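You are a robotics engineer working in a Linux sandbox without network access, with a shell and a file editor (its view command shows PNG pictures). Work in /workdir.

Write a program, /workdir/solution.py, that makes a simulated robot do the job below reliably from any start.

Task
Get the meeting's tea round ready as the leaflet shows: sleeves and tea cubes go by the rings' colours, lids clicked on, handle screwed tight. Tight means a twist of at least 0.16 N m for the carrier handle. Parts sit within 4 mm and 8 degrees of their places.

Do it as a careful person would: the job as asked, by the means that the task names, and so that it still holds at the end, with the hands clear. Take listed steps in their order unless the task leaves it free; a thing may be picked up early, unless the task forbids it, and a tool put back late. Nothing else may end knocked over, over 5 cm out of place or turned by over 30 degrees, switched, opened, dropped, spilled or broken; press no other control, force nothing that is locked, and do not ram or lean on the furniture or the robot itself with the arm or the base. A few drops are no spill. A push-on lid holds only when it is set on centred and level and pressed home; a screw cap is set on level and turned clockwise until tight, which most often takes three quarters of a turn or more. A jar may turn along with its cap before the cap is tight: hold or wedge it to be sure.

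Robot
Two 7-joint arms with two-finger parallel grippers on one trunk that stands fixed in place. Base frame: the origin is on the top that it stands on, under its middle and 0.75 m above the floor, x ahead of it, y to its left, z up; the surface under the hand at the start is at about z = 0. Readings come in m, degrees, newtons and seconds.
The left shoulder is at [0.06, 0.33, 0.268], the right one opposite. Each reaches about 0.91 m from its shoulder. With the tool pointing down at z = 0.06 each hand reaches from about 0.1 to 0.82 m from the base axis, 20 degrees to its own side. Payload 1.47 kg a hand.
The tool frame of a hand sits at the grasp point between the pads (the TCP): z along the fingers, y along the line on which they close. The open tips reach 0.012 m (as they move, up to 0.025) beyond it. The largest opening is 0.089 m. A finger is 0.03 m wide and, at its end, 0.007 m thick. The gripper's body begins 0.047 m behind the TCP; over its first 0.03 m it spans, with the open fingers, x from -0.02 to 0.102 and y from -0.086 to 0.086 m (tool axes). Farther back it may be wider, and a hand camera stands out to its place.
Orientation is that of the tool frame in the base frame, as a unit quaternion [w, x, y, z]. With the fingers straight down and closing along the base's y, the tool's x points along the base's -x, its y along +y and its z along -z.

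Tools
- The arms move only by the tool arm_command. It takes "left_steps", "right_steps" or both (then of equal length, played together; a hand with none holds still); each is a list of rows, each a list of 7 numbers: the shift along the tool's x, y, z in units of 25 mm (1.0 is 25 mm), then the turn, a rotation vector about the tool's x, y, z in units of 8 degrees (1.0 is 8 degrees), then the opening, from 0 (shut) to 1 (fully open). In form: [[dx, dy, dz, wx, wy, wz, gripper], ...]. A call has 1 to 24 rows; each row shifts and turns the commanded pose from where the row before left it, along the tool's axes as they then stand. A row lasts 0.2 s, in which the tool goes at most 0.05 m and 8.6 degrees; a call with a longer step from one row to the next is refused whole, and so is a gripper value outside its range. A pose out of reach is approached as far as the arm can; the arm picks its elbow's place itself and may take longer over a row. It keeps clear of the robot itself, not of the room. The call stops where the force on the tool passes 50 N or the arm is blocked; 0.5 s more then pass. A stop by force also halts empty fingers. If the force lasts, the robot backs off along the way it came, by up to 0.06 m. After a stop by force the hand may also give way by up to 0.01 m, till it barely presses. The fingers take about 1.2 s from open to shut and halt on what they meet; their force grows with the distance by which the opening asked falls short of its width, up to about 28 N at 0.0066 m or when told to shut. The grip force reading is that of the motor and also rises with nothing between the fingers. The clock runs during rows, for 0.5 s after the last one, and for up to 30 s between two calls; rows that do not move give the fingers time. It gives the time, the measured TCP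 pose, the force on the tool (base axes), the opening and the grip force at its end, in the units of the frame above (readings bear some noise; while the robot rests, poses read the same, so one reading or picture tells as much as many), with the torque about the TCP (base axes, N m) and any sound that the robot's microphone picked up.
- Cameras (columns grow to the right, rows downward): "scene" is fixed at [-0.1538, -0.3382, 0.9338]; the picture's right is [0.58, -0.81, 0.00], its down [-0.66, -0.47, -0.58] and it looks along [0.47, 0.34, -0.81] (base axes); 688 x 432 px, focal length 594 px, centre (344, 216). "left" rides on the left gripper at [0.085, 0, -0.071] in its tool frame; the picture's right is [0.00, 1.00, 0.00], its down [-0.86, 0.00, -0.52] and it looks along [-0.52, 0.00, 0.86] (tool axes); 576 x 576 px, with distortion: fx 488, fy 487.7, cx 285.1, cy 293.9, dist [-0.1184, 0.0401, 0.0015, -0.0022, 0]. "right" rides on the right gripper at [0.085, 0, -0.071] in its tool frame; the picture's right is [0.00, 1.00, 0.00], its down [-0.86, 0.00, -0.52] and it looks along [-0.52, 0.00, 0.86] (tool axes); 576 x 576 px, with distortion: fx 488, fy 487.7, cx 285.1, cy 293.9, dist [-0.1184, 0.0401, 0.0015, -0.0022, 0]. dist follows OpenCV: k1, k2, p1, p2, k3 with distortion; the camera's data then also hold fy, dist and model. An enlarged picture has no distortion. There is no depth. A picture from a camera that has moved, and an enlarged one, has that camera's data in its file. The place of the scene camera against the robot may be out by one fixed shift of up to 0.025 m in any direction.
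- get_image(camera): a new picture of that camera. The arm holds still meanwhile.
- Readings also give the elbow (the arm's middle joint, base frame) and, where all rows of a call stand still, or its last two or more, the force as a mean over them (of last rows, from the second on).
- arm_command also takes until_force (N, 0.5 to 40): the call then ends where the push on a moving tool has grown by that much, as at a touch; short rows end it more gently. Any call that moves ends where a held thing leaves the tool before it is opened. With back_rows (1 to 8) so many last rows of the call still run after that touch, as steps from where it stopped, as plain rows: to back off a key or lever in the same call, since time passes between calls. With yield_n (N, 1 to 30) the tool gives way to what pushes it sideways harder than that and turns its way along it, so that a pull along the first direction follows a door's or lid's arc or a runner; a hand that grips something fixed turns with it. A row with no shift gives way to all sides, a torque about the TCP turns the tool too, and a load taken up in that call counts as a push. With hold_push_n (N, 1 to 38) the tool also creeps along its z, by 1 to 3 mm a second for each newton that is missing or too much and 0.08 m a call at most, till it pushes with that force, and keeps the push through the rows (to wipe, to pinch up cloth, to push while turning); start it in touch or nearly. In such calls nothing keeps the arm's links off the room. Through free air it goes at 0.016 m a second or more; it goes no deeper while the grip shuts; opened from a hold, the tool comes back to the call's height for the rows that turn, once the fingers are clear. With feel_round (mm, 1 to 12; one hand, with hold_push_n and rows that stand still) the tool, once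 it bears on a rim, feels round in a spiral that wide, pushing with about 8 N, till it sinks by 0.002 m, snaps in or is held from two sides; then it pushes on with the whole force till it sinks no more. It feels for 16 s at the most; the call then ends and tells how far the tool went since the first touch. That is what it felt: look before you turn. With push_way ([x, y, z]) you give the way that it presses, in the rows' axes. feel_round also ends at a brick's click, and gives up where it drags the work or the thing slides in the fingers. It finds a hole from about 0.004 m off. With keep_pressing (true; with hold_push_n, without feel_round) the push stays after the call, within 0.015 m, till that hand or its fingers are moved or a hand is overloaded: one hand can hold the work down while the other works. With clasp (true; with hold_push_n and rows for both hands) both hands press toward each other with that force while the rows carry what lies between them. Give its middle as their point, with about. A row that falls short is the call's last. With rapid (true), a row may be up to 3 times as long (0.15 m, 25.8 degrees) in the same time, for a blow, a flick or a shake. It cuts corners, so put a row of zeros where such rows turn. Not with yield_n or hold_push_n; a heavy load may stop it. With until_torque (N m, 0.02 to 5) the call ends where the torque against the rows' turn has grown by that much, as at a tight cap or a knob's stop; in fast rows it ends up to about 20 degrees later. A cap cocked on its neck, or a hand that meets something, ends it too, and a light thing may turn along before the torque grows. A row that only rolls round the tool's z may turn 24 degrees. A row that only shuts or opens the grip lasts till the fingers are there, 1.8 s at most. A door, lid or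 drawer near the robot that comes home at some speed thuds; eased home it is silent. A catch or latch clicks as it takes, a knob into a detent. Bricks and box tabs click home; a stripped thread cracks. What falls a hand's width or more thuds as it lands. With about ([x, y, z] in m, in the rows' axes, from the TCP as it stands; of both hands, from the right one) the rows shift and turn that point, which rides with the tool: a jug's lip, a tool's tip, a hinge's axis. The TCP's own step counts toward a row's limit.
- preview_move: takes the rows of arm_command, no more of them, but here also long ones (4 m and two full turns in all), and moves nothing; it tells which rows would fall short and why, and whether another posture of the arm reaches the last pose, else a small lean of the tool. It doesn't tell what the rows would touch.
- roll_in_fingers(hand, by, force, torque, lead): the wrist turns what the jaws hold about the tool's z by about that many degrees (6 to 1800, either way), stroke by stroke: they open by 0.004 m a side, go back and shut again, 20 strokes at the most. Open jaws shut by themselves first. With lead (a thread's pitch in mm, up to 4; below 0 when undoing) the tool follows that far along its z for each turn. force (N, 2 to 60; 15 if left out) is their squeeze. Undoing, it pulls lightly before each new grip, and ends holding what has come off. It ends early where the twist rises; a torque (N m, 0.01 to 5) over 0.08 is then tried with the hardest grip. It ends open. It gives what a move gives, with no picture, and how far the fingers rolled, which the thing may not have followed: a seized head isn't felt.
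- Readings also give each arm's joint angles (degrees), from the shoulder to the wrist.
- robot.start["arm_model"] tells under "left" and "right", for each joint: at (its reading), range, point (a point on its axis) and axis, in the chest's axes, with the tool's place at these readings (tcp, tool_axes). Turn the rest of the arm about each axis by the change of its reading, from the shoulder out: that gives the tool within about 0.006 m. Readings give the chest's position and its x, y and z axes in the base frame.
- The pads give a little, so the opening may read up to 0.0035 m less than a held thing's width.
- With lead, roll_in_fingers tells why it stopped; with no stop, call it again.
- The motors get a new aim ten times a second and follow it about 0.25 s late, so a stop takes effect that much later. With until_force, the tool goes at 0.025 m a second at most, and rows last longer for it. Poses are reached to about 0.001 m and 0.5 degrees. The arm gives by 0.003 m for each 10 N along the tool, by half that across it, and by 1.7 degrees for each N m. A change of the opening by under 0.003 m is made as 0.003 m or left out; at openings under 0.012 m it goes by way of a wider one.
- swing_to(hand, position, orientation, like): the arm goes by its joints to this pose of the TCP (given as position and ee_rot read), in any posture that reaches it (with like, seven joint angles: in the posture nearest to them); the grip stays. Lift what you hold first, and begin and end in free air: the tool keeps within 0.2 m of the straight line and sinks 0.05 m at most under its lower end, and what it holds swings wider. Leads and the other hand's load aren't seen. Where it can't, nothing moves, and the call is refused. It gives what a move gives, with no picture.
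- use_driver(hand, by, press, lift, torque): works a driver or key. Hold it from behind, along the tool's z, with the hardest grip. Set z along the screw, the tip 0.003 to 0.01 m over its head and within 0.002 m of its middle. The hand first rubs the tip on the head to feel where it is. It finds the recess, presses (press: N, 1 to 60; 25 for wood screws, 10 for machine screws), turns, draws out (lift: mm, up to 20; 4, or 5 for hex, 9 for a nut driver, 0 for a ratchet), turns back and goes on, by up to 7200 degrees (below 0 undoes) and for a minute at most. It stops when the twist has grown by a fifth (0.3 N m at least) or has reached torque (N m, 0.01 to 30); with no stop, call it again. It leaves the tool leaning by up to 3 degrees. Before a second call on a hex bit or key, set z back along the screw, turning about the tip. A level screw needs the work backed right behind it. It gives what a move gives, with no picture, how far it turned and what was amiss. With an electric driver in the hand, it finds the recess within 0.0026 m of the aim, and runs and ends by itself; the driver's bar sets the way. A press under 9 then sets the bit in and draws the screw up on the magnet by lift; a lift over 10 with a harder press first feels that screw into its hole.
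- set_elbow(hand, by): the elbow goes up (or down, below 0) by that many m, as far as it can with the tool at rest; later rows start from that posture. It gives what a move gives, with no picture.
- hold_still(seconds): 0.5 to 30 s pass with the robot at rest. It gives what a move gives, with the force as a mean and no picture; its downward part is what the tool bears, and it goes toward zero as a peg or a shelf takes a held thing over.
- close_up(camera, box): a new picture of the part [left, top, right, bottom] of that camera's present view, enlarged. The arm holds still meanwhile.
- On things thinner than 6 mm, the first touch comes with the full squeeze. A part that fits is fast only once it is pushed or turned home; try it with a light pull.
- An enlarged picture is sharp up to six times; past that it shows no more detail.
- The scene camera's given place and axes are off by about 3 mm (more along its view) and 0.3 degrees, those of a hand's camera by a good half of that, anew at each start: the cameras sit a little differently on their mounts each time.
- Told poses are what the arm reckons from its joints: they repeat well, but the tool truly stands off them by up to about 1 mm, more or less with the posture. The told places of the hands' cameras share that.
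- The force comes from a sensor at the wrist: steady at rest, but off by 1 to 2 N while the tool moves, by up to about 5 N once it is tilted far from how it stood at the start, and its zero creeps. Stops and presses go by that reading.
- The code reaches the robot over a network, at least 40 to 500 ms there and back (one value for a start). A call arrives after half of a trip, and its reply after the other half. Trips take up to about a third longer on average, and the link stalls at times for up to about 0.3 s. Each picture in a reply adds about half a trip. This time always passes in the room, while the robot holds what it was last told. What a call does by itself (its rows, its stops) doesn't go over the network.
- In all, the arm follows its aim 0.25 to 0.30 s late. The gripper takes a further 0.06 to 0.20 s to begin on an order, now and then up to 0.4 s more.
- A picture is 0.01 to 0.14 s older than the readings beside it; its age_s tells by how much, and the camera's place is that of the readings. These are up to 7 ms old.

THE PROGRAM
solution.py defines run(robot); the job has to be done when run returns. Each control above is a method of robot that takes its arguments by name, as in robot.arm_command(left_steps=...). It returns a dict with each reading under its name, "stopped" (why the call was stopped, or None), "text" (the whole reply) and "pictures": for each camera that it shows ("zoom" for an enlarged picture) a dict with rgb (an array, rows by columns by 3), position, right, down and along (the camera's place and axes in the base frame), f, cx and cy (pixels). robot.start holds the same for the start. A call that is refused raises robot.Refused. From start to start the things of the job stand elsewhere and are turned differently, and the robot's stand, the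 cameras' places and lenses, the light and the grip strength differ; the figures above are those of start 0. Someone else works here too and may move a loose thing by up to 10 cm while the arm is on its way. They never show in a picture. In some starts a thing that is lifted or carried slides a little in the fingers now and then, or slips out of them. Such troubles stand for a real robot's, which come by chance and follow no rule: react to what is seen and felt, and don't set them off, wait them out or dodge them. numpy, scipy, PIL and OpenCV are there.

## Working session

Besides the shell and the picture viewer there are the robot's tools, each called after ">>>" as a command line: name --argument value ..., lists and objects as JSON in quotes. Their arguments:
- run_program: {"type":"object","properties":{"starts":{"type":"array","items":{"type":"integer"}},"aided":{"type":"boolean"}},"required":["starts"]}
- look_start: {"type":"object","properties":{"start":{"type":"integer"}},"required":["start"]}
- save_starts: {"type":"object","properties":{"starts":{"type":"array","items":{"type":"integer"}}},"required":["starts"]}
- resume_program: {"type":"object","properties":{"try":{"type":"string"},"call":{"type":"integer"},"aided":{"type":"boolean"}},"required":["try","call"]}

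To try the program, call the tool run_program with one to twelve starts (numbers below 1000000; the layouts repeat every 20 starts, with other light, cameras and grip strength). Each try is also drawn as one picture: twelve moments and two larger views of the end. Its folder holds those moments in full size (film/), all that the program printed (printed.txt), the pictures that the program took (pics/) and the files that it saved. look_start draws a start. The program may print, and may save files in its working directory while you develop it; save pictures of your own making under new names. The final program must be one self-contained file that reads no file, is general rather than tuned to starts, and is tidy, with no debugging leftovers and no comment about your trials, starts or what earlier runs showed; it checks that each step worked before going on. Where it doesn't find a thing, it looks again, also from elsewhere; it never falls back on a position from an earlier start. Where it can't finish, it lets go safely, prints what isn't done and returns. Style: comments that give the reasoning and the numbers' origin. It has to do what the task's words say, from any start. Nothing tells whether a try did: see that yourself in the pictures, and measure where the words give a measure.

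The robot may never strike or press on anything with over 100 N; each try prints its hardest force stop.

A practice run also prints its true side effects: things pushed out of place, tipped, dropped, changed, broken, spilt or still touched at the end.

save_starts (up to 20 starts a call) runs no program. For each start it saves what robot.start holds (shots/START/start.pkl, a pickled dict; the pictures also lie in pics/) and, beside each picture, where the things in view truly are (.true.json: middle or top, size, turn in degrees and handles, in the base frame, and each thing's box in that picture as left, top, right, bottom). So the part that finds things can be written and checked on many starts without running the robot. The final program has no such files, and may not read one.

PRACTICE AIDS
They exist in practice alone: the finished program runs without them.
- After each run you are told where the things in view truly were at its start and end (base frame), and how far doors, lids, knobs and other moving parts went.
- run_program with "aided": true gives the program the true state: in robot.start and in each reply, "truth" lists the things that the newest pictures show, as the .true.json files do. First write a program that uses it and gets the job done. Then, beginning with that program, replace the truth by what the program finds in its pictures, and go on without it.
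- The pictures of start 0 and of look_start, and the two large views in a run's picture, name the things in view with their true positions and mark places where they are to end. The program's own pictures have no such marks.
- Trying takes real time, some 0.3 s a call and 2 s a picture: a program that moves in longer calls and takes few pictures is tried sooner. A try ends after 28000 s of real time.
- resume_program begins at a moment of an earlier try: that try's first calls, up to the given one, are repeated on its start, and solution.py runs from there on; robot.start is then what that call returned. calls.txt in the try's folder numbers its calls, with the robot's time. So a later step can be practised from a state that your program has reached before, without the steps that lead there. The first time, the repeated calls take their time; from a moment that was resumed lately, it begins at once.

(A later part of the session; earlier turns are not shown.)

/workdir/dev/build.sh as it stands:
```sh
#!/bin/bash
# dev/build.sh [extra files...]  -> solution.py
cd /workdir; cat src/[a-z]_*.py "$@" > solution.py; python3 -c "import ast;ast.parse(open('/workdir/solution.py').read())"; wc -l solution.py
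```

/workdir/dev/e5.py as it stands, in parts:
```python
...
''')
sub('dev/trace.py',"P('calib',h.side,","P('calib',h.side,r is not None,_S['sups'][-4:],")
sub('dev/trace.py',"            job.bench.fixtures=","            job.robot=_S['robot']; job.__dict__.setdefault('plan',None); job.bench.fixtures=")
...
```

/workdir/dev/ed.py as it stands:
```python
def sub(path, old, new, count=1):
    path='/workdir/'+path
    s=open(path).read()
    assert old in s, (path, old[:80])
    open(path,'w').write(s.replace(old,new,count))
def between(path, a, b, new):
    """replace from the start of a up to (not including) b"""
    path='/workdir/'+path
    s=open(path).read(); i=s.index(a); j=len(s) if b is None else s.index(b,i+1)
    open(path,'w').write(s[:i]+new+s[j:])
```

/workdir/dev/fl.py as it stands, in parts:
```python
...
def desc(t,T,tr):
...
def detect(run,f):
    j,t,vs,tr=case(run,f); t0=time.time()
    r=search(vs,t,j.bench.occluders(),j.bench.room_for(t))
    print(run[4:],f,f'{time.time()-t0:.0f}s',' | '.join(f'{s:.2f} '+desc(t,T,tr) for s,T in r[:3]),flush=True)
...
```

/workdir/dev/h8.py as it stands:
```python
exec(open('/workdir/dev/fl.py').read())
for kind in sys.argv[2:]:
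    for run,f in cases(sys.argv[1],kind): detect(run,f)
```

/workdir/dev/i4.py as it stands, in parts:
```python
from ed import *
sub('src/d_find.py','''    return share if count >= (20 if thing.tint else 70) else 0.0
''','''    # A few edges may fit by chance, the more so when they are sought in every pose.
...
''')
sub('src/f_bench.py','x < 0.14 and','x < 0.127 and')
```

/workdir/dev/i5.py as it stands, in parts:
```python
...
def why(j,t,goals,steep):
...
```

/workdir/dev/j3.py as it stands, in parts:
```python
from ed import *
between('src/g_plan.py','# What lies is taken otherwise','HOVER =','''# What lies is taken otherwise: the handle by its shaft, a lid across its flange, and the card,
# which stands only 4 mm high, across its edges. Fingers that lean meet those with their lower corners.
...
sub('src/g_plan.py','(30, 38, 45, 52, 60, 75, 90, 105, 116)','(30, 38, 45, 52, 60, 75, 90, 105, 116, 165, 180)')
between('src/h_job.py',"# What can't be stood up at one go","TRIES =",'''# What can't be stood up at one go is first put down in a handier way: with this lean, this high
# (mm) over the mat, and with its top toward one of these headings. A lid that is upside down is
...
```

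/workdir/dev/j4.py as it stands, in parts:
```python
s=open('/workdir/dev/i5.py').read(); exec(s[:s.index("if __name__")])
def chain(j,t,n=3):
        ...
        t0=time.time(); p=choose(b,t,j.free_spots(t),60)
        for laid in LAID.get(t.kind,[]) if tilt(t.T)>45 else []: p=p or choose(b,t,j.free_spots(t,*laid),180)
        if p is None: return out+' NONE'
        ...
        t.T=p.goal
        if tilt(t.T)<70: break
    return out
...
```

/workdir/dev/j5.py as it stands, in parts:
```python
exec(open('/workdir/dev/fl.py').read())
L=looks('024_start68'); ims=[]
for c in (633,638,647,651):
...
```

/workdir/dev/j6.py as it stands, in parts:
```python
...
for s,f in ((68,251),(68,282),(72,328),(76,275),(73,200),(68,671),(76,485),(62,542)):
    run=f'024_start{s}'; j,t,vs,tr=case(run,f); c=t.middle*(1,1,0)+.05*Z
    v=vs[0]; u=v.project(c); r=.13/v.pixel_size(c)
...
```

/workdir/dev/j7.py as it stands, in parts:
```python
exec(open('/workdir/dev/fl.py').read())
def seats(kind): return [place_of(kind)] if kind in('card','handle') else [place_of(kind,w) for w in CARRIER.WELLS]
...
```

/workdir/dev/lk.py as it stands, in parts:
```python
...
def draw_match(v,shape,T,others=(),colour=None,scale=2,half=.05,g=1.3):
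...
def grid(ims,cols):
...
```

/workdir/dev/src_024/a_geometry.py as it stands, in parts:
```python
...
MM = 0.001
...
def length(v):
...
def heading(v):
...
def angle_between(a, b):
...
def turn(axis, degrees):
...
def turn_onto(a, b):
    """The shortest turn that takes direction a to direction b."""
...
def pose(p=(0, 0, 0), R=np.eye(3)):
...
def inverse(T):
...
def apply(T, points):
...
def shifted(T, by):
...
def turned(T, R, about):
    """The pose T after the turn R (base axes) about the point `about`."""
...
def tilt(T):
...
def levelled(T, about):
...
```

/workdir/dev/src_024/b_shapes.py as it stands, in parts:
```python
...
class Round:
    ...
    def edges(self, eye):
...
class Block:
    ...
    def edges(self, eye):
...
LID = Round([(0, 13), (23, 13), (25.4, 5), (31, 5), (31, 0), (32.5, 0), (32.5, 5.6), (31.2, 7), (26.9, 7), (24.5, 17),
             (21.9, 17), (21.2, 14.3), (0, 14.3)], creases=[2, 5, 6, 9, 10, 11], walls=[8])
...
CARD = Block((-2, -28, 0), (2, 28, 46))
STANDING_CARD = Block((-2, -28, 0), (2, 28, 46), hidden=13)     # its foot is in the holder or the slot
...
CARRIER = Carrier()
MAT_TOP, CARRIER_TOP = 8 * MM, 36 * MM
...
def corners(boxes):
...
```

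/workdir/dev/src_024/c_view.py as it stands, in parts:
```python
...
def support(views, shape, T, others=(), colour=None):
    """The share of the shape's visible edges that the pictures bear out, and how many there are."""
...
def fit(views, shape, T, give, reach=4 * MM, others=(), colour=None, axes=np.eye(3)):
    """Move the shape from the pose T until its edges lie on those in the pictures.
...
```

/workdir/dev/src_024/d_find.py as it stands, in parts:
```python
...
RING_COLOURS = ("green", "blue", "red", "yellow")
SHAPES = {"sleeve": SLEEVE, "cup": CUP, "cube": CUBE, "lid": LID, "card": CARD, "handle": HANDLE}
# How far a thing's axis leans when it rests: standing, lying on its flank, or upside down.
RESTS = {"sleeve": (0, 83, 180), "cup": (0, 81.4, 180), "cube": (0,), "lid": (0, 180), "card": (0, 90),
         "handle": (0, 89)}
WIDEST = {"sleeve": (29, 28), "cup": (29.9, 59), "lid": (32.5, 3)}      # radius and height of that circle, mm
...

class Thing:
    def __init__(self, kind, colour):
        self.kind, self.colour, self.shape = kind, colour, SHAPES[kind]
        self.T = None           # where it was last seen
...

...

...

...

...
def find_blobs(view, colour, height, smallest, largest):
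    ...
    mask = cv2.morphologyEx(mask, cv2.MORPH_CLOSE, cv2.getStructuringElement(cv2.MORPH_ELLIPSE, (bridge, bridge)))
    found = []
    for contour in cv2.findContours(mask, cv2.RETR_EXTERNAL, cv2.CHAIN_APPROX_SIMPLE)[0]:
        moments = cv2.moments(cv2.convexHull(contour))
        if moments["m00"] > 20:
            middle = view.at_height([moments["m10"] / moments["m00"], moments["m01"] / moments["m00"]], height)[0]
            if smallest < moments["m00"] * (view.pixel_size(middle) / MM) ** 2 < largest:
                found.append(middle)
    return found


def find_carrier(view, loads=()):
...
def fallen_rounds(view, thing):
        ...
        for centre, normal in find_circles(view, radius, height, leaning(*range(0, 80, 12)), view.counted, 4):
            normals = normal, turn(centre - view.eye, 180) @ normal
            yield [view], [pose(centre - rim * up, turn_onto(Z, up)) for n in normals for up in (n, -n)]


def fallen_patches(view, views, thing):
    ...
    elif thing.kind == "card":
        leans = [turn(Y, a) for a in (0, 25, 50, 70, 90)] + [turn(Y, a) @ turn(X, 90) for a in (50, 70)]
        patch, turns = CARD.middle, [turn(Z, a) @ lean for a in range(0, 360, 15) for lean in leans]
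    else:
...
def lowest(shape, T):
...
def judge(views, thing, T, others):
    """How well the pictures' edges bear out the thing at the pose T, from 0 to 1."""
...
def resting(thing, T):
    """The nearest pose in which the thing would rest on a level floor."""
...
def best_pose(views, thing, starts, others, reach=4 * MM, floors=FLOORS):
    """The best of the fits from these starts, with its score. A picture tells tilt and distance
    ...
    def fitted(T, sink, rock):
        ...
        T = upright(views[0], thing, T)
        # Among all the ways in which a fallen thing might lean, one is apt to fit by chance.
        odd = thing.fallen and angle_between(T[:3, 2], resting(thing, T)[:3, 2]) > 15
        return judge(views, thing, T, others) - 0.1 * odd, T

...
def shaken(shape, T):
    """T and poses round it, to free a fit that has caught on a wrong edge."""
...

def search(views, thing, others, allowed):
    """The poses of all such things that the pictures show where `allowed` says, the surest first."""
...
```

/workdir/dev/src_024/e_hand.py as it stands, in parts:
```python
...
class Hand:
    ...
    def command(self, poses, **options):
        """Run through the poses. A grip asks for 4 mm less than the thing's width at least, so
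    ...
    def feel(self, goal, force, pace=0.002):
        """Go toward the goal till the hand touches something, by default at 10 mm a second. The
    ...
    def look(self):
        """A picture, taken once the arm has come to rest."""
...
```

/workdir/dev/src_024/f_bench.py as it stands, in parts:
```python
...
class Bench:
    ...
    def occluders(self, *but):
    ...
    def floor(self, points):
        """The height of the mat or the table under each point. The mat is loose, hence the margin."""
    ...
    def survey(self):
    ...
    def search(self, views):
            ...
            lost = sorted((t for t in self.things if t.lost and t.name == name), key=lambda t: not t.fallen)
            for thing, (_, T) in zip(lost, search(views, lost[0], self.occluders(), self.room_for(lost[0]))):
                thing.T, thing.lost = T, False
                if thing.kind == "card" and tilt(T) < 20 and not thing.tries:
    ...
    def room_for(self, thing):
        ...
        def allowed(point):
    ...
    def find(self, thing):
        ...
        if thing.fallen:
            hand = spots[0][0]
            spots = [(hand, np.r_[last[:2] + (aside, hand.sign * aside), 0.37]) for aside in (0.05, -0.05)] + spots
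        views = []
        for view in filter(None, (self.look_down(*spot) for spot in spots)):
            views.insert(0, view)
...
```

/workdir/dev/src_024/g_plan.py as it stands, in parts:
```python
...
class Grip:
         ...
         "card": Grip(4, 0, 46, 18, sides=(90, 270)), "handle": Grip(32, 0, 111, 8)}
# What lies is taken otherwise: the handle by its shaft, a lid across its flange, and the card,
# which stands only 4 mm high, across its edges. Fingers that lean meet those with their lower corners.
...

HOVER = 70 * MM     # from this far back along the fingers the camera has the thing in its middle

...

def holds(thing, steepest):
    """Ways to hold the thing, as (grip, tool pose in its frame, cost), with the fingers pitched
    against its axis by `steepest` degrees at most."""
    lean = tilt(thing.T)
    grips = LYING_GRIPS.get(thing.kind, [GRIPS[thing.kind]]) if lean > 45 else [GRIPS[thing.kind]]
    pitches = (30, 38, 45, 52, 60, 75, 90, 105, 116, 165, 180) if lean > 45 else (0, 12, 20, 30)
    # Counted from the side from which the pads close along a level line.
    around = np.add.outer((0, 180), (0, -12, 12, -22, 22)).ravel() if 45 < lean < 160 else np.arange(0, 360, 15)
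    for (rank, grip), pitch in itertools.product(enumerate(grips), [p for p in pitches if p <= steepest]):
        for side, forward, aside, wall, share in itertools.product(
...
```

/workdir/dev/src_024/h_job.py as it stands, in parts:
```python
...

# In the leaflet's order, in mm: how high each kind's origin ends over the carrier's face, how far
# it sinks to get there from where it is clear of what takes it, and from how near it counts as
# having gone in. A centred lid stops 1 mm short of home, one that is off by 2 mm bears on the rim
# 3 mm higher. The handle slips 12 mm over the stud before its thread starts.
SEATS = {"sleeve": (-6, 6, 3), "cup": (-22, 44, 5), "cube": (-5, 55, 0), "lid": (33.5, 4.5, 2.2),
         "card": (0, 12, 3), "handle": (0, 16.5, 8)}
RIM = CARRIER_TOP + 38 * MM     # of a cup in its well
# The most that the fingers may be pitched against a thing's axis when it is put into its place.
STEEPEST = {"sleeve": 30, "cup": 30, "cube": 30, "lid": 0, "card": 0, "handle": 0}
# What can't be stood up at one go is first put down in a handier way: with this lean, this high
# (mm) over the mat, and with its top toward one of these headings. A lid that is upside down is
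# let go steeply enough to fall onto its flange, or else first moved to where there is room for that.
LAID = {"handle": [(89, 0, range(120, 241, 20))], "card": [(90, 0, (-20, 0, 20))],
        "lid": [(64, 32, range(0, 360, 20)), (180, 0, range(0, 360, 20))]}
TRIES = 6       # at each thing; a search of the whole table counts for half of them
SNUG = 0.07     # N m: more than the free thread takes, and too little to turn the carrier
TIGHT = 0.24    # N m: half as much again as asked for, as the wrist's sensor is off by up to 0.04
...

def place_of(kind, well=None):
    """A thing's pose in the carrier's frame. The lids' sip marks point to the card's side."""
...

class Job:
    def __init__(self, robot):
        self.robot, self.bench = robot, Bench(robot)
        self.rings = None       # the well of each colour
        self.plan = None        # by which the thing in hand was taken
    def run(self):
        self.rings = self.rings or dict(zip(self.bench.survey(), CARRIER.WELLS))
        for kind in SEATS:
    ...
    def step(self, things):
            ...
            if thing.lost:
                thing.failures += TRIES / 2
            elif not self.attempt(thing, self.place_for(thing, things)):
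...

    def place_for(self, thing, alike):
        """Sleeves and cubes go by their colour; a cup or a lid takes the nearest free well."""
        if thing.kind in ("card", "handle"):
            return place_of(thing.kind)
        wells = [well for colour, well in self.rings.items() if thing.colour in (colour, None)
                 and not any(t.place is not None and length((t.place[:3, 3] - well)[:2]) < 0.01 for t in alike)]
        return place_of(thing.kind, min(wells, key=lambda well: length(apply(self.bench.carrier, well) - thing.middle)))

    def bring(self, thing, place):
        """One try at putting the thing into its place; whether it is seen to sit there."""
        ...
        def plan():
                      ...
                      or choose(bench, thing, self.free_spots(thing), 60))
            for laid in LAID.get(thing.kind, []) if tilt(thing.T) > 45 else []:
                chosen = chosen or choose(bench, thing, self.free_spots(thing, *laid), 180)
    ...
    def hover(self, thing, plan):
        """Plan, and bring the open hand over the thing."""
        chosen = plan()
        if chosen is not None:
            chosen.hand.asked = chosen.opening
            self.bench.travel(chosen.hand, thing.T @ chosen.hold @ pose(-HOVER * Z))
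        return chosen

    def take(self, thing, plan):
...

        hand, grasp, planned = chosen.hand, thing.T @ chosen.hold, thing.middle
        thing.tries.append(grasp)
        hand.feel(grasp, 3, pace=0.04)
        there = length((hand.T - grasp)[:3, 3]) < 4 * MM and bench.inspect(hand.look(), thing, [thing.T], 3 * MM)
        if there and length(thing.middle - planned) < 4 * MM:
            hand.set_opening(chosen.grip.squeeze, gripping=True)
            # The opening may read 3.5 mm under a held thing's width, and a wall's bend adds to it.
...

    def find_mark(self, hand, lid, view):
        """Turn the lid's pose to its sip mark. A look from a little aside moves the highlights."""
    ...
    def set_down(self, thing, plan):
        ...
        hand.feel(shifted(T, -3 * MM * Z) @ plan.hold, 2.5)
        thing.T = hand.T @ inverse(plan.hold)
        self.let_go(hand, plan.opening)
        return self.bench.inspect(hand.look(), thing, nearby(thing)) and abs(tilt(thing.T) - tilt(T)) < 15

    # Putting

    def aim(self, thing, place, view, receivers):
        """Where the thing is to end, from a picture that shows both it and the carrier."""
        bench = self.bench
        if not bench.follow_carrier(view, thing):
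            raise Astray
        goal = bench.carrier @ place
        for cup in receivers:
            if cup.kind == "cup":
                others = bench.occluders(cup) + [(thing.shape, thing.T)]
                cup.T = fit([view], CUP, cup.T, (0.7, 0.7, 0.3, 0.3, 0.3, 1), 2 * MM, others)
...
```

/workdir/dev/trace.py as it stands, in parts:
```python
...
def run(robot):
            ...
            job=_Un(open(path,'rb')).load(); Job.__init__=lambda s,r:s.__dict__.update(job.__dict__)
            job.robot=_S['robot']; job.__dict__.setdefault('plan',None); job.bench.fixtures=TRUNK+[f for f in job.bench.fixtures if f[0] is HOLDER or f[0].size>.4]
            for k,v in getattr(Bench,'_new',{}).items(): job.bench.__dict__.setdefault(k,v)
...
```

```bash
cd /workdir/dev; cat > j8.py <<'E'
from ed import *
# seats move up to the finding part
between('src/h_job.py',"# In the leaflet's order, in mm","RIM = CARRIER_TOP",'')
between('src/h_job.py',"def place_of(kind, well=None):","class Job:",'')
sub('src/d_find.py','''

class Thing:''','''
# In the leaflet's order, in mm: how high each kind's origin ends over the carrier's face, how far
# it sinks to get there from where it is clear of what takes it, and from how near it counts as
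# having gone in. A centred lid stops 1 mm short of home, one that is off by 2 mm bears on the rim
# 3 mm higher. The handle slips 12 mm over the stud before its thread starts.
SEATS = {"sleeve": (-6, 6, 3), "cup": (-22, 44, 5), "cube": (-5, 55, 0), "lid": (33.5, 4.5, 2.2),
         "card": (0, 12, 3), "handle": (0, 16.5, 8)}


def places(kind):
    """Where such things belong, as poses in the carrier's frame. The lids' sip marks point to the card's side."""
    spots = {"card": [CARRIER.SLOT * (1, 1, 0)], "handle": [np.zeros(3)]}.get(kind, CARRIER.WELLS)
    return [pose(spot + SEATS[kind][0] * MM * Z, turn(Z, 180 * (kind == "lid"))) for spot in spots]


class Thing:''')
between('src/h_job.py',"    def place_for(self, thing, alike):","    def bring(",'''    def place_for(self, thing, alike):
        """Sleeves and cubes go by their colour; a cup or a lid takes the nearest free well."""
        if thing.colour in RING_COLOURS:
            return places(thing.kind)[self.rings.index(thing.colour)]
        free = [T for T in places(thing.kind) if not any(np.array_equal(t.place, T) for t in alike)]
        return min(free, key=lambda T: length((self.bench.carrier @ T)[:3, 3] - thing.middle))

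''')
sub('src/h_job.py','self.rings = None       # the well of each colour','self.rings = None       # the wells\' colours')
sub('src/h_job.py','self.rings = self.rings or dict(zip(self.bench.survey(), CARRIER.WELLS))','self.rings = self.rings or self.bench.survey()')
sub('src/d_find.py','''# How far a thing's axis leans when it rests: standing, lying on its flank, or upside down.
RESTS = {"sleeve": (0, 83, 180), "cup": (0, 81.4, 180), "cube": (0,), "lid": (0, 180), "card": (0, 90),
         "handle": (0, 89)}''','''# How far a thing's axis leans when it rests: standing, lying on its flank, or upside down.
RESTS = {"sleeve": (0, 83), "cup": (0, 81.4), "cube": (0,), "lid": (0, 180), "card": (0, 90), "handle": (0, 89)}''')
sub('src/d_find.py','''            normals = normal, turn(centre - view.eye, 180) @ normal
            yield [view], [pose(centre - rim * up, turn_onto(Z, up)) for n in normals for up in (n, -n)]
''','''            ups = [side * n for n in (normal, turn(centre - view.eye, 180) @ normal) for side in (1, -1)]
            yield [view], [pose(centre - rim * up, turn_onto(Z, up)) for up in ups
                           if angle_between(up, Z) < max(RESTS[thing.kind]) + 30]
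''')
sub('src/d_find.py','''def search(views, thing, others, allowed):''','''def seated(views, thing, carrier, others, allowed):
    """Scores and poses of such things that have fallen right into one of their places. There their
    edges run close to those of what takes them, so only a very good fit counts."""
    seats = [carrier @ T for T in places(thing.kind) if allowed(apply(carrier @ T, thing.shape.middle))]
    fits = [best_pose(views, thing, shaken(thing.shape, T), others, floors=[lowest(thing.shape, T)]) for T in seats]
    return sorted((f for f in fits if f[0] > 0.8), key=lambda f: -f[0])


def search(views, thing, others, allowed):''')
sub('src/f_bench.py','''            for thing, (_, T) in zip(lost, search(views, lost[0], self.occluders(), self.room_for(lost[0]))):
''','''            others, allowed = self.occluders(), self.room_for(lost[0])
            found = lost[0].fallen and seated(views, lost[0], self.carrier, others, allowed)
            for thing, (_, T) in zip(lost, found or search(views, lost[0], others, allowed)):
''')
sub('src/f_bench.py','''            hand = spots[0][0]
            spots = [(hand, np.r_[last[:2] + (aside, hand.sign * aside), 0.37]) for aside in (0.05, -0.05)] + spots
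''','''            hand = spots[0][0]
            aside = 0.05 * np.array([1, hand.sign * (-1) ** thing.failures])
            spots = [(hand, np.r_[last[:2] + side * aside, 0.37]) for side in (1, -1)] + spots
''')
sub('src/h_job.py','thing.failures += TRIES / 2','thing.failures += TRIES // 2')
# no plan: look again
sub('src/h_job.py','''        chosen = plan()
        if chosen is not None:
            chosen.hand.asked = chosen.opening
''','''        chosen = plan()
        if chosen is None:
            thing.lost = thing.fallen       # it may have been made out wrongly, so it is sought anew
        else:
            chosen.hand.asked = chosen.opening
''')
sub('src/h_job.py','''        hand, grasp, planned = chosen.hand, thing.T @ chosen.hold, thing.middle
        thing.tries.append(grasp)
        hand.feel(grasp, 3, pace=0.04)
        there = length((hand.T - grasp)[:3, 3]) < 4 * MM and bench.inspect(hand.look(), thing, [thing.T], 3 * MM)
        if there and length(thing.middle - planned) < 4 * MM:
''','''        hand = chosen.hand
        thing.tries.append(thing.T @ chosen.hold)
        if self.go_round(thing, chosen):
''')
sub('src/h_job.py','''    def find_mark(self, hand, lid, view):''','''    def go_round(self, thing, plan):
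        """Bring the open fingers round the thing; whether a picture then shows it between them."""
        hand = plan.hand
        for _ in range(2):
            grasp, planned = thing.T @ plan.hold, thing.middle
            hand.feel(grasp, 3, pace=0.04)
            if length((hand.T - grasp)[:3, 3]) > 4 * MM or not self.bench.inspect(hand.look(), thing, [thing.T], 3 * MM):
                return False
            # Fingers that are only a little off can be set right where they are.
            if not 4 * MM < length(thing.middle - planned) < 8 * MM:
                break
        return length(thing.middle - planned) <= 4 * MM

    def find_mark(self, hand, lid, view):''')
# grips
between('src/g_plan.py','# What lies is taken otherwise','HOVER =','''# What lies or leans may be taken otherwise: the handle by its shaft, a lid across its flange, and
# the card across its edges. Fingers that lean meet a low thing with their lower corners.
SPARE_GRIPS = {"handle": [Grip(18, 0, height, 8) for height in (55, 40, 66, 76)] + [GRIPS["handle"]],
               "lid": [GRIPS["lid"], Grip(65, 59, 3, 4, aside=6), Grip(65, 59, 3, 6)],
               "card": [GRIPS["card"]] + [Grip(56, 50, height, depth, aside, sides=(0, 180)) for height, depth, aside
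                                          in ((30, 1, 14.5), (23, 1, 0), (40, 3, 11))]}

''')
sub('src/g_plan.py','''def holds(thing, steepest):
    """Ways to hold the thing, as (grip, tool pose in its frame, cost), with the fingers pitched
    against its axis by `steepest` degrees at most."""
    lean = tilt(thing.T)
    grips = LYING_GRIPS.get(thing.kind, [GRIPS[thing.kind]]) if lean > 45 else [GRIPS[thing.kind]]
''','''def holds(thing, steepest):
    """Ways to hold the thing, as (grip, tool pose in its frame, cost), with the fingers pitched
    against its axis by `steepest` degrees at most. Only the usual grip serves to put it in place."""
    lean, usual = tilt(thing.T), [GRIPS[thing.kind]]
    grips = SPARE_GRIPS.get(thing.kind, usual) if lean > 15 and steepest > STEEPEST[thing.kind] else usual
''')
sub('src/h_job.py','''# The most that the fingers may be pitched against a thing's axis when it is put into its place.
STEEPEST = {"sleeve": 30, "cup": 30, "cube": 30, "lid": 0, "card": 0, "handle": 0}
''','')
sub('src/g_plan.py','''HOVER = 70''','''# The most that the fingers may be pitched against a thing's axis when it is put into its place.
STEEPEST = {"sleeve": 30, "cup": 30, "cube": 30, "lid": 0, "card": 0, "handle": 0}
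HOVER = 70''')
sub('src/h_job.py','if tilt(thing.T) > 45 else []:','if tilt(thing.T) > 15 else []:')
sub('src/g_plan.py','''(30, 38, 45, 52, 60, 75, 90, 105, 116, 165, 180) if lean > 45 else (0, 12, 20, 30)''','''[p for p in (0, 12, 20, 30, 38, 45, 52, 60, 75, 90, 105, 116, 165, 180) if p <= min(steepest, lean + 32)
               and p > lean - 70]''')
sub('src/g_plan.py','[p for p in pitches if p <= steepest]','pitches')
sub('dev/fl.py',"r=search(vs,t,j.bench.occluders(),j.bench.room_for(t))","r=seated(vs,t,j.bench.carrier,j.bench.occluders(),j.bench.room_for(t)) or search(vs,t,j.bench.occluders(),j.bench.room_for(t))")
sub('dev/trace.py',"job.robot=_S['robot'];","job.rings=list(job.rings); job.robot=_S['robot'];")
E
python3 j8.py; sed -n 40,62p ../src/g_plan.py; cat > j9.py <<'E'
s=open('/workdir/dev/j4.py').read(); exec(s[:s.rindex("if __name__")].replace('if tilt(t.T)>45 else','if tilt(t.T)>15 else').replace('if tilt(t.T)<70: break','if tilt(t.T)<70: break'))
for run,f in (('024_start68',824),('024_start72',696),('024_start73',651)):
    j,t,vs,tr,r=detect(run,f); t.T=r[0][1]; t.lost=False; print(chain(j,t),flush=True)
j=state('024_start73',694); t=[t for t in j.bench.things if t.kind=='card'][0]; print(np.round(t.T,2)); print(chain(j,t)); why(j,t,j.free_spots(t),60)
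for s,f in ((68,251),(72,328),(76,275),(73,200),(62,109),(68,671),(76,485),(62,542),(62,430)): detect(f'024_start{s}',f)
E
timeout 570 python3 j9.py
```

```text
    def load(self, thing):
        """Points on the held thing, in the tool frame."""
        return apply(inverse(self.hold), thing.shape.skin)


def holds(thing, steepest):
    """Ways to hold the thing, as (grip, tool pose in its frame, cost), with the fingers pitched
    against its axis by `steepest` degrees at most. Only the usual grip serves to put it in place."""
    lean, usual = tilt(thing.T), [GRIPS[thing.kind]]
    grips = SPARE_GRIPS.get(thing.kind, usual) if lean > 15 and steepest > STEEPEST[thing.kind] else usual
    pitches = [p for p in (0, 12, 20, 30, 38, 45, 52, 60, 75, 90, 105, 116, 165, 180) if p <= min(steepest, lean + 32)
               and p > lean - 70]
    # Counted from the side from which the pads close along a level line.
    around = np.add.outer((0, 180), (0, -12, 12, -22, 22)).ravel() if 45 < lean < 160 else np.arange(0, 360, 15)
    for (rank, grip), pitch in itertools.product(enumerate(grips), pitches):
        for side, forward, aside, wall, share in itertools.product(
                grip.sides or heading(thing.T[2, :3]) + around, {-pitch, pitch}, {-grip.aside, grip.aside},
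                (-1, 1) if grip.wall else (0,), (1, 0.6, 0.3) if pitch and not grip.aside else (1,)):
            met = pose(grip.height * Z, pointing(side)) @ pose(wall * grip.wall * Y, turn(X, wall * grip.slant))
            back = pose((aside, 0, share * grip.depth - tip_reach(grip.width)))
            yield grip, met @ pose(R=turn(Y, forward)) @ back, 0.5 * rank + 3 * (1 - share) + pitch / 30

start68 824 4s 0.78 [267, 73, 29] t24 d1 tt25
 | r w56 lean4/20 j7 59/80 ->[411, -140] t0 3s
start72 696 5s 0.74 [268, 39, 32] t3 d5 tt34
 NONE
start73 651 4s 0.77 [247, 141, 16] t90 d4 tt80
 | l w56 lean31/60 j7 -40/-167 ->[412, 359] t0 1s
[[ 0.02 -0.34  0.94  0.39]
 [ 0.01  0.94  0.34  0.35]
 [-1.    0.    0.02  0.01]
 [ 0.    0.    0.    1.  ]]
 NONE
((56, 30), '1crowd') 7
((56, 38), '1crowd') 7
((56, 45), '1crowd') 7
((56, 52), '1crowd') 7
((56, 60), '1crowd') 7
start68 251 2s 0.99 [430, 98, 44] t0 d0 tt0 | 0.88 [337, 3, 31] t4 d134 tt0
start72 328 1s 1.00 [430, 2, 44] t0 d0 tt0
start76 275 1s 0.96 [431, -3, 44] t0 d1 tt0
start73 200 12s 0.74 [334, 53, 47] t14 d1 tt21
start62 109 1s 0.82 [430, 4, 46] t18 d1 tt18
start68 671 2s 0.99 [430, 98, 78] t0 d1 tt0
start76 485 2s 0.91 [430, -4, 78] t0 d1 tt0
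start62 542 2s 0.88 [432, 2, 78] t0 d1 tt0
start62 430 3s 0.87 [336, 2, 78] t0 d378 tt10
```

```bash
cd /workdir/dev; cat > k2.py <<'E'
from ed import *
between('src/d_find.py','    seats = [carrier @ T','def search(','''    found = []
    for seat in (carrier @ T for T in places(thing.kind)):
        if allowed(apply(seat, thing.shape.middle)):
            score, T = best_pose(views, thing, shaken(thing.shape, seat), others, floors=[lowest(thing.shape, seat)])
            # A cup's rim fits its sleeve's too, but only by sinking through its seat.
            found += [(score, T)] * int(score > 0.8 and apply(T - seat, thing.shape.middle)[2] > -3 * MM)
    return sorted(found, key=lambda f: -f[0])


''')
sub('src/f_bench.py','''            return False
        thing.T = T
        return True
''','''            return False
        sunk = self.floor(apply(T, thing.shape.skin)).min() - lowest(thing.shape, T)
        thing.T = shifted(T, max(sunk, 0) * Z)
        return True
''')
E
python3 k2.py; cat > k3.py <<'E'
exec(open('/workdir/dev/fl.py').read())
detect('024_start68',251)
j,t,vs,tr,r=detect('024_start72',696); oth=j.bench.occluders()
u=[u for u in tr if 'card' in u['name']][0]; print(u)
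c=np.array(u['centre']); res=[]
for a in range(0,360,30):
    for R in (turn(Z,a)@turn(Y,34),turn(Z,a)@turn(X,34),turn(Z,a)@turn(Y,20)@turn(X,28),turn(Z,a)@turn(Y,20)@turn(X,-28)):
        T=fit(vs,CARD,pose(c-R@CARD.middle,R),(3,3,3,15,15,30),4*MM,oth,t.tint); res.append((support(vs,CARD,T,oth,t.tint)[0],T))
s,T=max(res,key=lambda a:a[0]); print(s,desc(t,T,tr),np.round(T,2),judge(vs,t,T,oth))
grid([cv2.resize(draw_match(v,sh,S,oth,t.tint,half=.06),(400,400)) for sh,S in ((STANDING_CARD,r[0][1]),(CARD,T)) for v in vs],4)
E
python3 k3.py
```

```text
start68 251 2s 0.99 [430, 98, 44] t0 d0 tt0
start72 696 6s 0.74 [268, 39, 32] t3 d5 tt34
{'name': 'room card', 'centre': [0.268, 0.039, 0.037], 'size': [0.056, 0.004, 0.046], 'yaw': -103.0, 'tilt': 34, 'foot_top_z': [0.007, 0.067]}
0.7857142857142857 [268, 39, 36] t31 d1 tt34 [[ 0.92  0.19  0.35  0.26]
 [-0.05  0.92 -0.39  0.05]
 [-0.4   0.34  0.85  0.02]
 [ 0.    0.    0.    1.  ]] 0.7857142857142857
```

View /workdir/dev/v.png

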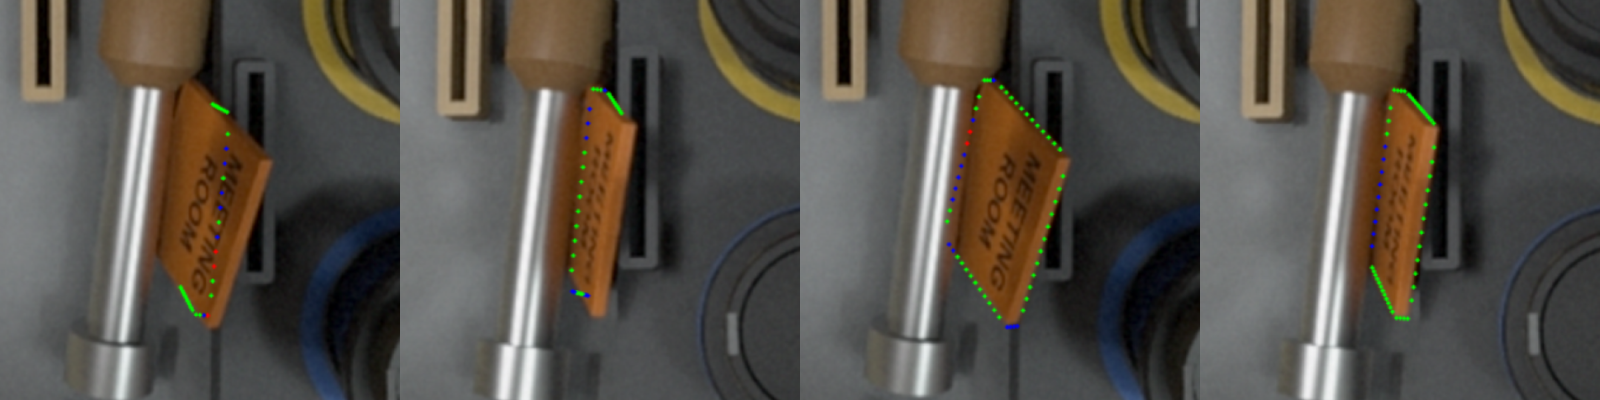

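```bash
cd /workdir/dev; cat > k4.py <<'E'
from ed import *
sub('src/d_find.py','''        # Among all the ways in which a fallen thing might lean, one is apt to fit by chance.
        odd = thing.fallen and angle_between(T[:3, 2], resting(thing, T)[:3, 2]) > 15
''','''        # Among all the ways in which a fallen thing might lean, one is apt to fit by chance. The
        # card, though, falls where it is tight, and leans as often as not.
        odd = thing.fallen and thing.kind != "card" and angle_between(T[:3, 2], resting(thing, T)[:3, 2]) > 15
''')
sub('src/d_find.py','''        leans = [turn(Y, a) for a in (0, 25, 50, 70, 90)] + [turn(Y, a) @ turn(X, 90) for a in (50, 70)]
''','''        leans = [turn(Y, a) @ turn(X, b) for a in (0, 25, 50, 70, 90) for b in (0, -25, 25, 90)]
''')
E
python3 k4.py; timeout 570 python3 h8.py '02[34]*' card
```

```text
start61 663 0s 0.90 [280, 100, 59] t0 d1 tt3
start64 586 0s 1.00 [282, 1, 59] t0 d1 tt0
start67 645 1s 0.89 [221, 101, 32] t11 d2 tt4
start70 626 1s 0.90 [276, 162, 61] t14 d4 tt4
start71 652 5s 0.92 [255, 80, 14] t78 d4 tt80
start74 615 0s 0.91 [282, 52, 59] t5 d2 tt5
start62 656 1s 0.96 [222, 98, 31] t6 d2 tt4
start65 690 0s 1.00 [283, 48, 62] t9 d2 tt9
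start68 824 2s 0.86 [267, 73, 28] t24 d1 tt25
start72 696 5s 0.79 [268, 39, 36] t31 d1 tt34
start73 651 5s 0.77 [247, 141, 16] t90 d4 tt80
start76 640 1s 0.81 [223, -2, 30] t4 d2 tt0
```

```bash
cd /workdir/dev; cat > x5.py <<'E'

# ---- dev: flip experiment
def _flip(j):
    b=j.bench; t=[t for t in b.things if t.kind=='lid' and not t.lost and tilt(t.T)>150][0]
    for laid in _TRY:
        LAID['lid']=[laid]
        def plan(): return choose(b,t,j.free_spots(t,*laid),180)
        c=j.take(t,plan)
        if c is None: P('no take'); continue
        j.set_down(t,c); t.T=c.goal; t.lost=True; t.refuted=[]; b.find(t)
        P('RESULT',laid[:2],'goal',mm(apply(c.goal,LID.middle)),'top toward',round(heading(c.goal[:3,2])),_tr(t))
        if tilt(t.T)<90: break
Job.run=_flip
_TRY=[(52,54,range(0,360,20))]*2
E
cd /workdir; dev/build.sh dev/trace.py dev/x5.py; echo /workdir/runs/024_start68/states/624.pkl > dev/resume.txt
```

```text
2094 solution.py
```

>>> resume_program --try "024_start68" --call 624 --aided true

```text
start 68: the program ran to its end; ended at 1386 s after 65 calls; force stops 0; side effects: none; picture: runs/025_start68/film.png
truly, at the start (base frame, m): green cup sleeve middle [0.357, 0.21, 0.022], turned -90.0 degrees; small tea cup middle [0.452, 0.305, 0.038], turned -90.0 degrees; green tea cube middle [0.233, -0.281, 0.02], turned -72.0 degrees; red cup sleeve middle [0.452, -0.11, 0.022], turned -90.0 degrees; small tea cup middle [0.483, -0.218, 0.038], turned 66.0 degrees; red tea cube middle [0.223, 0.16, 0.02], turned 166.0 degrees; yellow cup sleeve middle [0.357, -0.11, 0.022], turned -90.0 degrees; small tea cup middle [0.24, 0.384, 0.038], turned 12.0 degrees; yellow tea cube middle [0.194, 0.284, 0.02], turned 52.0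 degrees; blue cup sleeve middle [0.452, 0.21, 0.022], turned -90.0 degrees; small tea cup middle [0.317, -0.206, 0.038], turned 99.0 degrees; blue tea cube middle [0.221, -0.168, 0.02], turned -133.0 degrees; room card middle [0.222, 0.1, 0.031], turned -90.0 degrees; cup lid middle [0.485, 0.434, 0.015], turned 62.0 degrees; cup lid middle [0.509, -0.307, 0.015], turned -2.0 degrees; cup lid middle [0.359, 0.299, 0.017], turned 97.0 degrees
truly, at the end (base frame, m): green cup sleeve middle [0.43, 0.098, 0.044], turned -102.0 degrees; small tea cup middle [0.43, 0.098, 0.044], turned -113.0 degrees; green tea cube middle [0.233, -0.281, 0.02], turned -72.0 degrees; red cup sleeve middle [0.431, 0.003, 0.044], turned -66.0 degrees; small tea cup middle [0.431, 0.003, 0.044], turned -45.0 degrees; red tea cube middle [0.223, 0.16, 0.02], turned 166.0 degrees; yellow cup sleeve middle [0.334, 0.098, 0.044], turned -82.0 degrees; small tea cup middle [0.303, -0.068, 0.049], turned 103.0 degrees; blue tea cube middle [0.221, -0.168, 0.02], turned -133.0 degrees; room card middle [0.222, 0.1, 0.031], turned -90.0 degrees; cup lid middle [0.486, 0.435, 0.015], turned 62.0 degrees; cup lid middle [0.307, -0.312, 0.017], turned -60.0 degrees; cup lid middle [0.335, 0.098, 0.078], turned -89.0 degrees; cup lid middle [0.336, 0.003, 0.061], turned -90.0 degrees; carrier handle middle [0.254, -0.103, 0.023], turned -91.0 degrees; wireless charging pad middle [0.36, -0.575, 0.005], turned -90.0 degrees
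Not in place: cup, cup, card, handle, green cube, blue cube, red cube, yellow cube, lid, lid, lid.
```

```bash
cd /workdir; cut -c1-200 runs/025_start68/trace.txt
```

```text
   0 take lid call 624 real1065
1220 plan lid right lean64/64 roll48/47 open79 goal[344, -274] cpu16.7 
1227   inspect#630 lid 0.92 @[436,-118,16] t180 err[-0.2,0.5,-0.5] tt180 yaw-173 
1232   inspect#633 lid 0.93 @[435,-118,18] t179 err[-0.6,0.1,1.2] tt180 yaw-172 
1242   load#638 lid 0.96 0.96 @[340,-280,108] t51 err[0.1,1.1,-0.8] tt52 yaw2 w 66.6 moved [-0.1, -0.3, 0.5]
1254   inspect#647 lid 0.06 @[338,-284,90] t60 LOST
1254 search#647 cpu11 found ['lid@[309,-303,21] t5 err[4.5,6.4,4.2] tt180 yaw70'] missing []
1278 search#656 cpu23 found ['lid@[304,-308,16] t180 err[-0.3,0.8,-0.5] tt180 yaw-110'] missing []
1278 RESULT (52, 54) goal [340.8, -279.8, 92.7] top toward -120 @[304,-308,16] t180 err[-0.3,0.8,-0.5] tt180 yaw-110
1278 take lid call 656 real1179
1278 plan lid right lean64/64 roll104/47 open79 goal[344, -274] cpu13.7 
1314   inspect#661 lid 0.94 @[303,-308,16] t180 err[-0.5,0.6,-0.5] tt180 yaw-110 
1319   inspect#664 lid 0.87 @[303,-309,18] t180 err[-0.5,0.1,1.0] tt180 yaw-110 
1329   load#669 lid 0.96 0.96 @[340,-280,108] t51 err[0.6,0.4,-0.8] tt52 yaw-78 w 66.9 moved [-0.1, -0.3, 0.1]
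1342   inspect#678 lid 0.06 @[340,-278,90] t55 LOST
1342 search#678 cpu8 found ['lid@[308,-308,21] t5 err[0.9,4.0,3.8] tt180 yaw149'] missing []
1362 search#687 cpu21 found ['lid@[307,-312,16] t180 err[0.3,0.5,-0.5] tt180 yaw175'] missing []
1362 RESULT (52, 54) goal [340.8, -279.8, 92.7] top toward -120 @[307,-312,16] t180 err[0.3,0.5,-0.5] tt180 yaw175
1386 END real1299 cpu95 mem410
```

```bash
cd /workdir/dev; cat > k5.py <<'E'
from ed import *
sub('src/h_job.py','''        thing.T = hand.T @ inverse(plan.hold)
        self.let_go(hand, plan.opening)
        return self.bench.inspect(hand.look(), thing, nearby(thing)) and abs(tilt(thing.T) - tilt(T)) < 15
''','''        thing.T = hand.T @ inverse(plan.hold)
        if thing.kind == "lid" and 45 < tilt(thing.T) < 135:
            self.lay_over(hand, thing)
        self.let_go(hand, plan.opening)
        lean = tilt(thing.T)
        return self.bench.inspect(hand.look(), thing, nearby(thing)) and abs(tilt(thing.T) - lean) < 15

    def lay_over(self, hand, lid):
        """A lid that is let go on its edge falls onto its top. So that edge is pressed to the mat
        while the hand draws back in an arc, which turns the lid between the pads by 40 degrees."""
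        edge = min(apply(lid.T, LID.skin), key=lambda point: point[2])
        arc = [turned(lid.T, turn(np.cross(lid.T[:3, 2], Z), angle), edge) for angle in range(0, 41, 2)]
        hand.command([shifted(hand.T, (T - lid.T)[:3, 3] - 1.5 * MM * Z) for T in arc], until_force=20)
        lid.T = levelled(lid.T, edge)
''')
sub('src/h_job.py','''is
# let go steeply enough to fall onto its flange, or else first moved to where there is room for that.''','''is
# stood on its edge and laid over, or else first moved to where there is room for that.''')
sub('src/h_job.py','"lid": [(64, 32, range','"lid": [(80, 0, range')
E
python3 k5.py; python3 - <<'E'
s=open('x5.py').read()
s=s.replace("_TRY=[(52,54,range(0,360,20))]*2","""_TRY=[(80,0,range(0,360,20))]
def _lo(r,j,h,l):
    P('laid over',h.stop,h.force,mm(h.T[:3,3]),mm(h.opening)); h.look(); P([(u['centre'],u['tilt']) for u in _S['truth'] if 'lid' in u['name']])
_wrap(Job,'lay_over',_lo,lambda j,h,l:P('touch',h.stop,h.force,mm(h.T[:3,3]),mm(lowest(LID,l.T))))""")
open('x5.py','w').write(s)
E
cd /workdir; dev/build.sh dev/trace.py dev/x5.py
```

```text
2108 solution.py
```

>>> resume_program --try "024_start68" --call 624 --aided true

```text
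start 68: the program ran to its end; ended at 1294 s after 38 calls; force stops 0; side effects: none; picture: runs/026_start68/film.png
truly, at the start (base frame, m): green cup sleeve middle [0.357, 0.21, 0.022], turned -90.0 degrees; small tea cup middle [0.452, 0.305, 0.038], turned -90.0 degrees; green tea cube middle [0.233, -0.281, 0.02], turned -72.0 degrees; red cup sleeve middle [0.452, -0.11, 0.022], turned -90.0 degrees; small tea cup middle [0.483, -0.218, 0.038], turned 66.0 degrees; red tea cube middle [0.223, 0.16, 0.02], turned 166.0 degrees; yellow cup sleeve middle [0.357, -0.11, 0.022], turned -90.0 degrees; small tea cup middle [0.24, 0.384, 0.038], turned 12.0 degrees; yellow tea cube middle [0.194, 0.284, 0.02], turned 52.0 degrees; blue cup sleeve middle [0.452, 0.21, 0.022], turned -90.0 degrees; small tea cup middle [0.317, -0.206, 0.038], turned 99.0 degrees; blue tea cube middle [0.221, -0.168, 0.02], turned -133.0 degrees; room card middle [0.222, 0.1, 0.031], turned -90.0 degrees; cup lid middle [0.485, 0.434, 0.015], turned 62.0 degrees; cup lid middle [0.509, -0.307, 0.015], turned -2.0 degrees; cup lid middle [0.359, 0.299, 0.017], turned 97.0 degrees
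truly, at the end (base frame, m): green cup sleeve middle [0.43, 0.098, 0.044], turned -102.0 degrees; small tea cup middle [0.43, 0.098, 0.044], turned -113.0 degrees; green tea cube middle [0.233, -0.281, 0.02], turned -72.0 degrees; red cup sleeve middle [0.431, 0.003, 0.044], turned -66.0 degrees; small tea cup middle [0.431, 0.003, 0.044], turned -45.0 degrees; red tea cube middle [0.223, 0.16, 0.02], turned 166.0 degrees; yellow cup sleeve middle [0.334, 0.098, 0.044], turned -82.0 degrees; small tea cup middle [0.303, -0.068, 0.049], turned 103.0 degrees; blue tea cube middle [0.221, -0.168, 0.02], turned -133.0 degrees; room card middle [0.222, 0.1, 0.031], turned -90.0 degrees; cup lid middle [0.486, 0.435, 0.015], turned 62.0 degrees; cup lid middle [0.367, -0.184, 0.017], turned -144.0 degrees; cup lid middle [0.335, 0.098, 0.078], turned -89.0 degrees; cup lid middle [0.336, 0.003, 0.061], turned -90.0 degrees; carrier handle middle [0.254, -0.103, 0.023], turned -91.0 degrees; wireless charging pad middle [0.36, -0.575, 0.005], turned -90.0 degrees
Not in place: cup, cup, card, handle, green cube, blue cube, red cube, yellow cube, lid, lid, lid.
```

```bash
cd /workdir; cut -c1-200 runs/026_start68/trace.txt
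```

```text
   0 take lid call 624 real0
1220 plan lid right lean64/36 roll48/16 open79 goal[347, -204] cpu15.9 
1226   inspect#630 lid 0.94 @[436,-118,17] t180 err[-0.3,0.5,-0.5] tt180 yaw-173 
1231   inspect#633 lid 0.84 @[435,-118,18] t176 err[-0.6,0.1,1.4] tt180 yaw-172 
1241   load#639 lid 0.9 0.95 @[339,-209,56] t83 err[0.4,0.6,-0.1] tt83 yaw46 w 66.6 moved [-1.0, -0.6, 0.1]
1249 touch stopped in row 2 (right hand): the force on the tool changed by as much as was asked; the commanded pose now lies on the row's line, as far along as the tool got [-0.9  0.8  0.2] [354.7, -1
1254 laid over  [0.2 0.  4.6] [369.7, -185.7, 38.8] 66.6
1255 [([0.357, -0.196, 0.036], 40), ([0.335, 0.098, 0.078], 0), ([0.336, 0.003, 0.061], 0)]
1260   inspect#651 lid 0.84 @[368,-184,16] t0 err[0.7,-0.2,-0.7] tt0 yaw-12 
1272 search#660 cpu18 found ['lid@[367,-184,16] t0 err[0.2,0.0,-0.6] tt0 yaw-132'] missing []
1272 RESULT (80, 0) goal [341.0, -209.8, 41.3] top toward -140 @[367,-184,16] t0 err[0.2,0.0,-0.6] tt0 yaw-132
1294 END real126 cpu37 mem413
```

```bash
cd /workdir/dev; cat > k6.py <<'E'
from ed import *
between('src/h_job.py','''        if thing.kind == "cube" and length(thing.middle''','''        for _ in range(3):
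            chosen = self.take''','''        # A cube or a cup may have fallen right into its place.
        if thing.kind == "cube" and length(thing.middle - apply(bench.carrier, place[:3, 3])) < 15 * MM:
            hand, = bench.working
            if self.square_up(hand, thing, bench.carrier @ place) and misplaced(thing, bench.carrier @ place) < 0.8:
                thing.place = place
            return thing.place is not None
        if thing.kind == "cup" and misplaced(thing, bench.carrier @ place) < 0.4:
            thing.place = place
            return True
''')
E
python3 k6.py; cd /workdir
dev/build.sh; python3 dev/names.py; awk 'length>120{print FILENAME": "FNR": "length}' src/*.py
```

```text
1985 solution.py
unused local edges across
unused local edges rings
unused local sample self
unused local residuals T
unused local leaning apart
unused local white_balance face
unused local ring_colour ring
unused local guesses turns
unused local guesses knob
unused local hung rim
unused local hung centre
unused local fallen_rounds rim
unused local fallen_patches patch
unused local fallen_patches leans
unused local fallen_patches row
unused local fallen_patches column
unused local fallen_patches spot
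unused local cube_poses middle
unused local resting side
unused local rough T
unused local shaken middle
unused local step side
unused local way at
unused local bodies but
unused local rise self
unused local lookouts hand
unused local lookouts middle
unused local find aside
unused local setting_down spin
unused local run kind
unused local place_for alike
unused local plan raised
unused local free_spots lean
unused local free_spots height
unused local free_spots cloud
unused local free_spots turns
unused local look_at_load self
unused local lay_over self
unused local lambda hand
unused local lower_cube self
unused local click_on self
undefined []
unused ['run']
unused methods []
long lines [762, 1046, 1222, 1529, 1732]
src/d_find.py: 237: 122
src/e_hand.py: 121: 122
src/f_bench.py: 104: 122
src/g_plan.py: 145: 128
src/h_job.py: 182: 121
```

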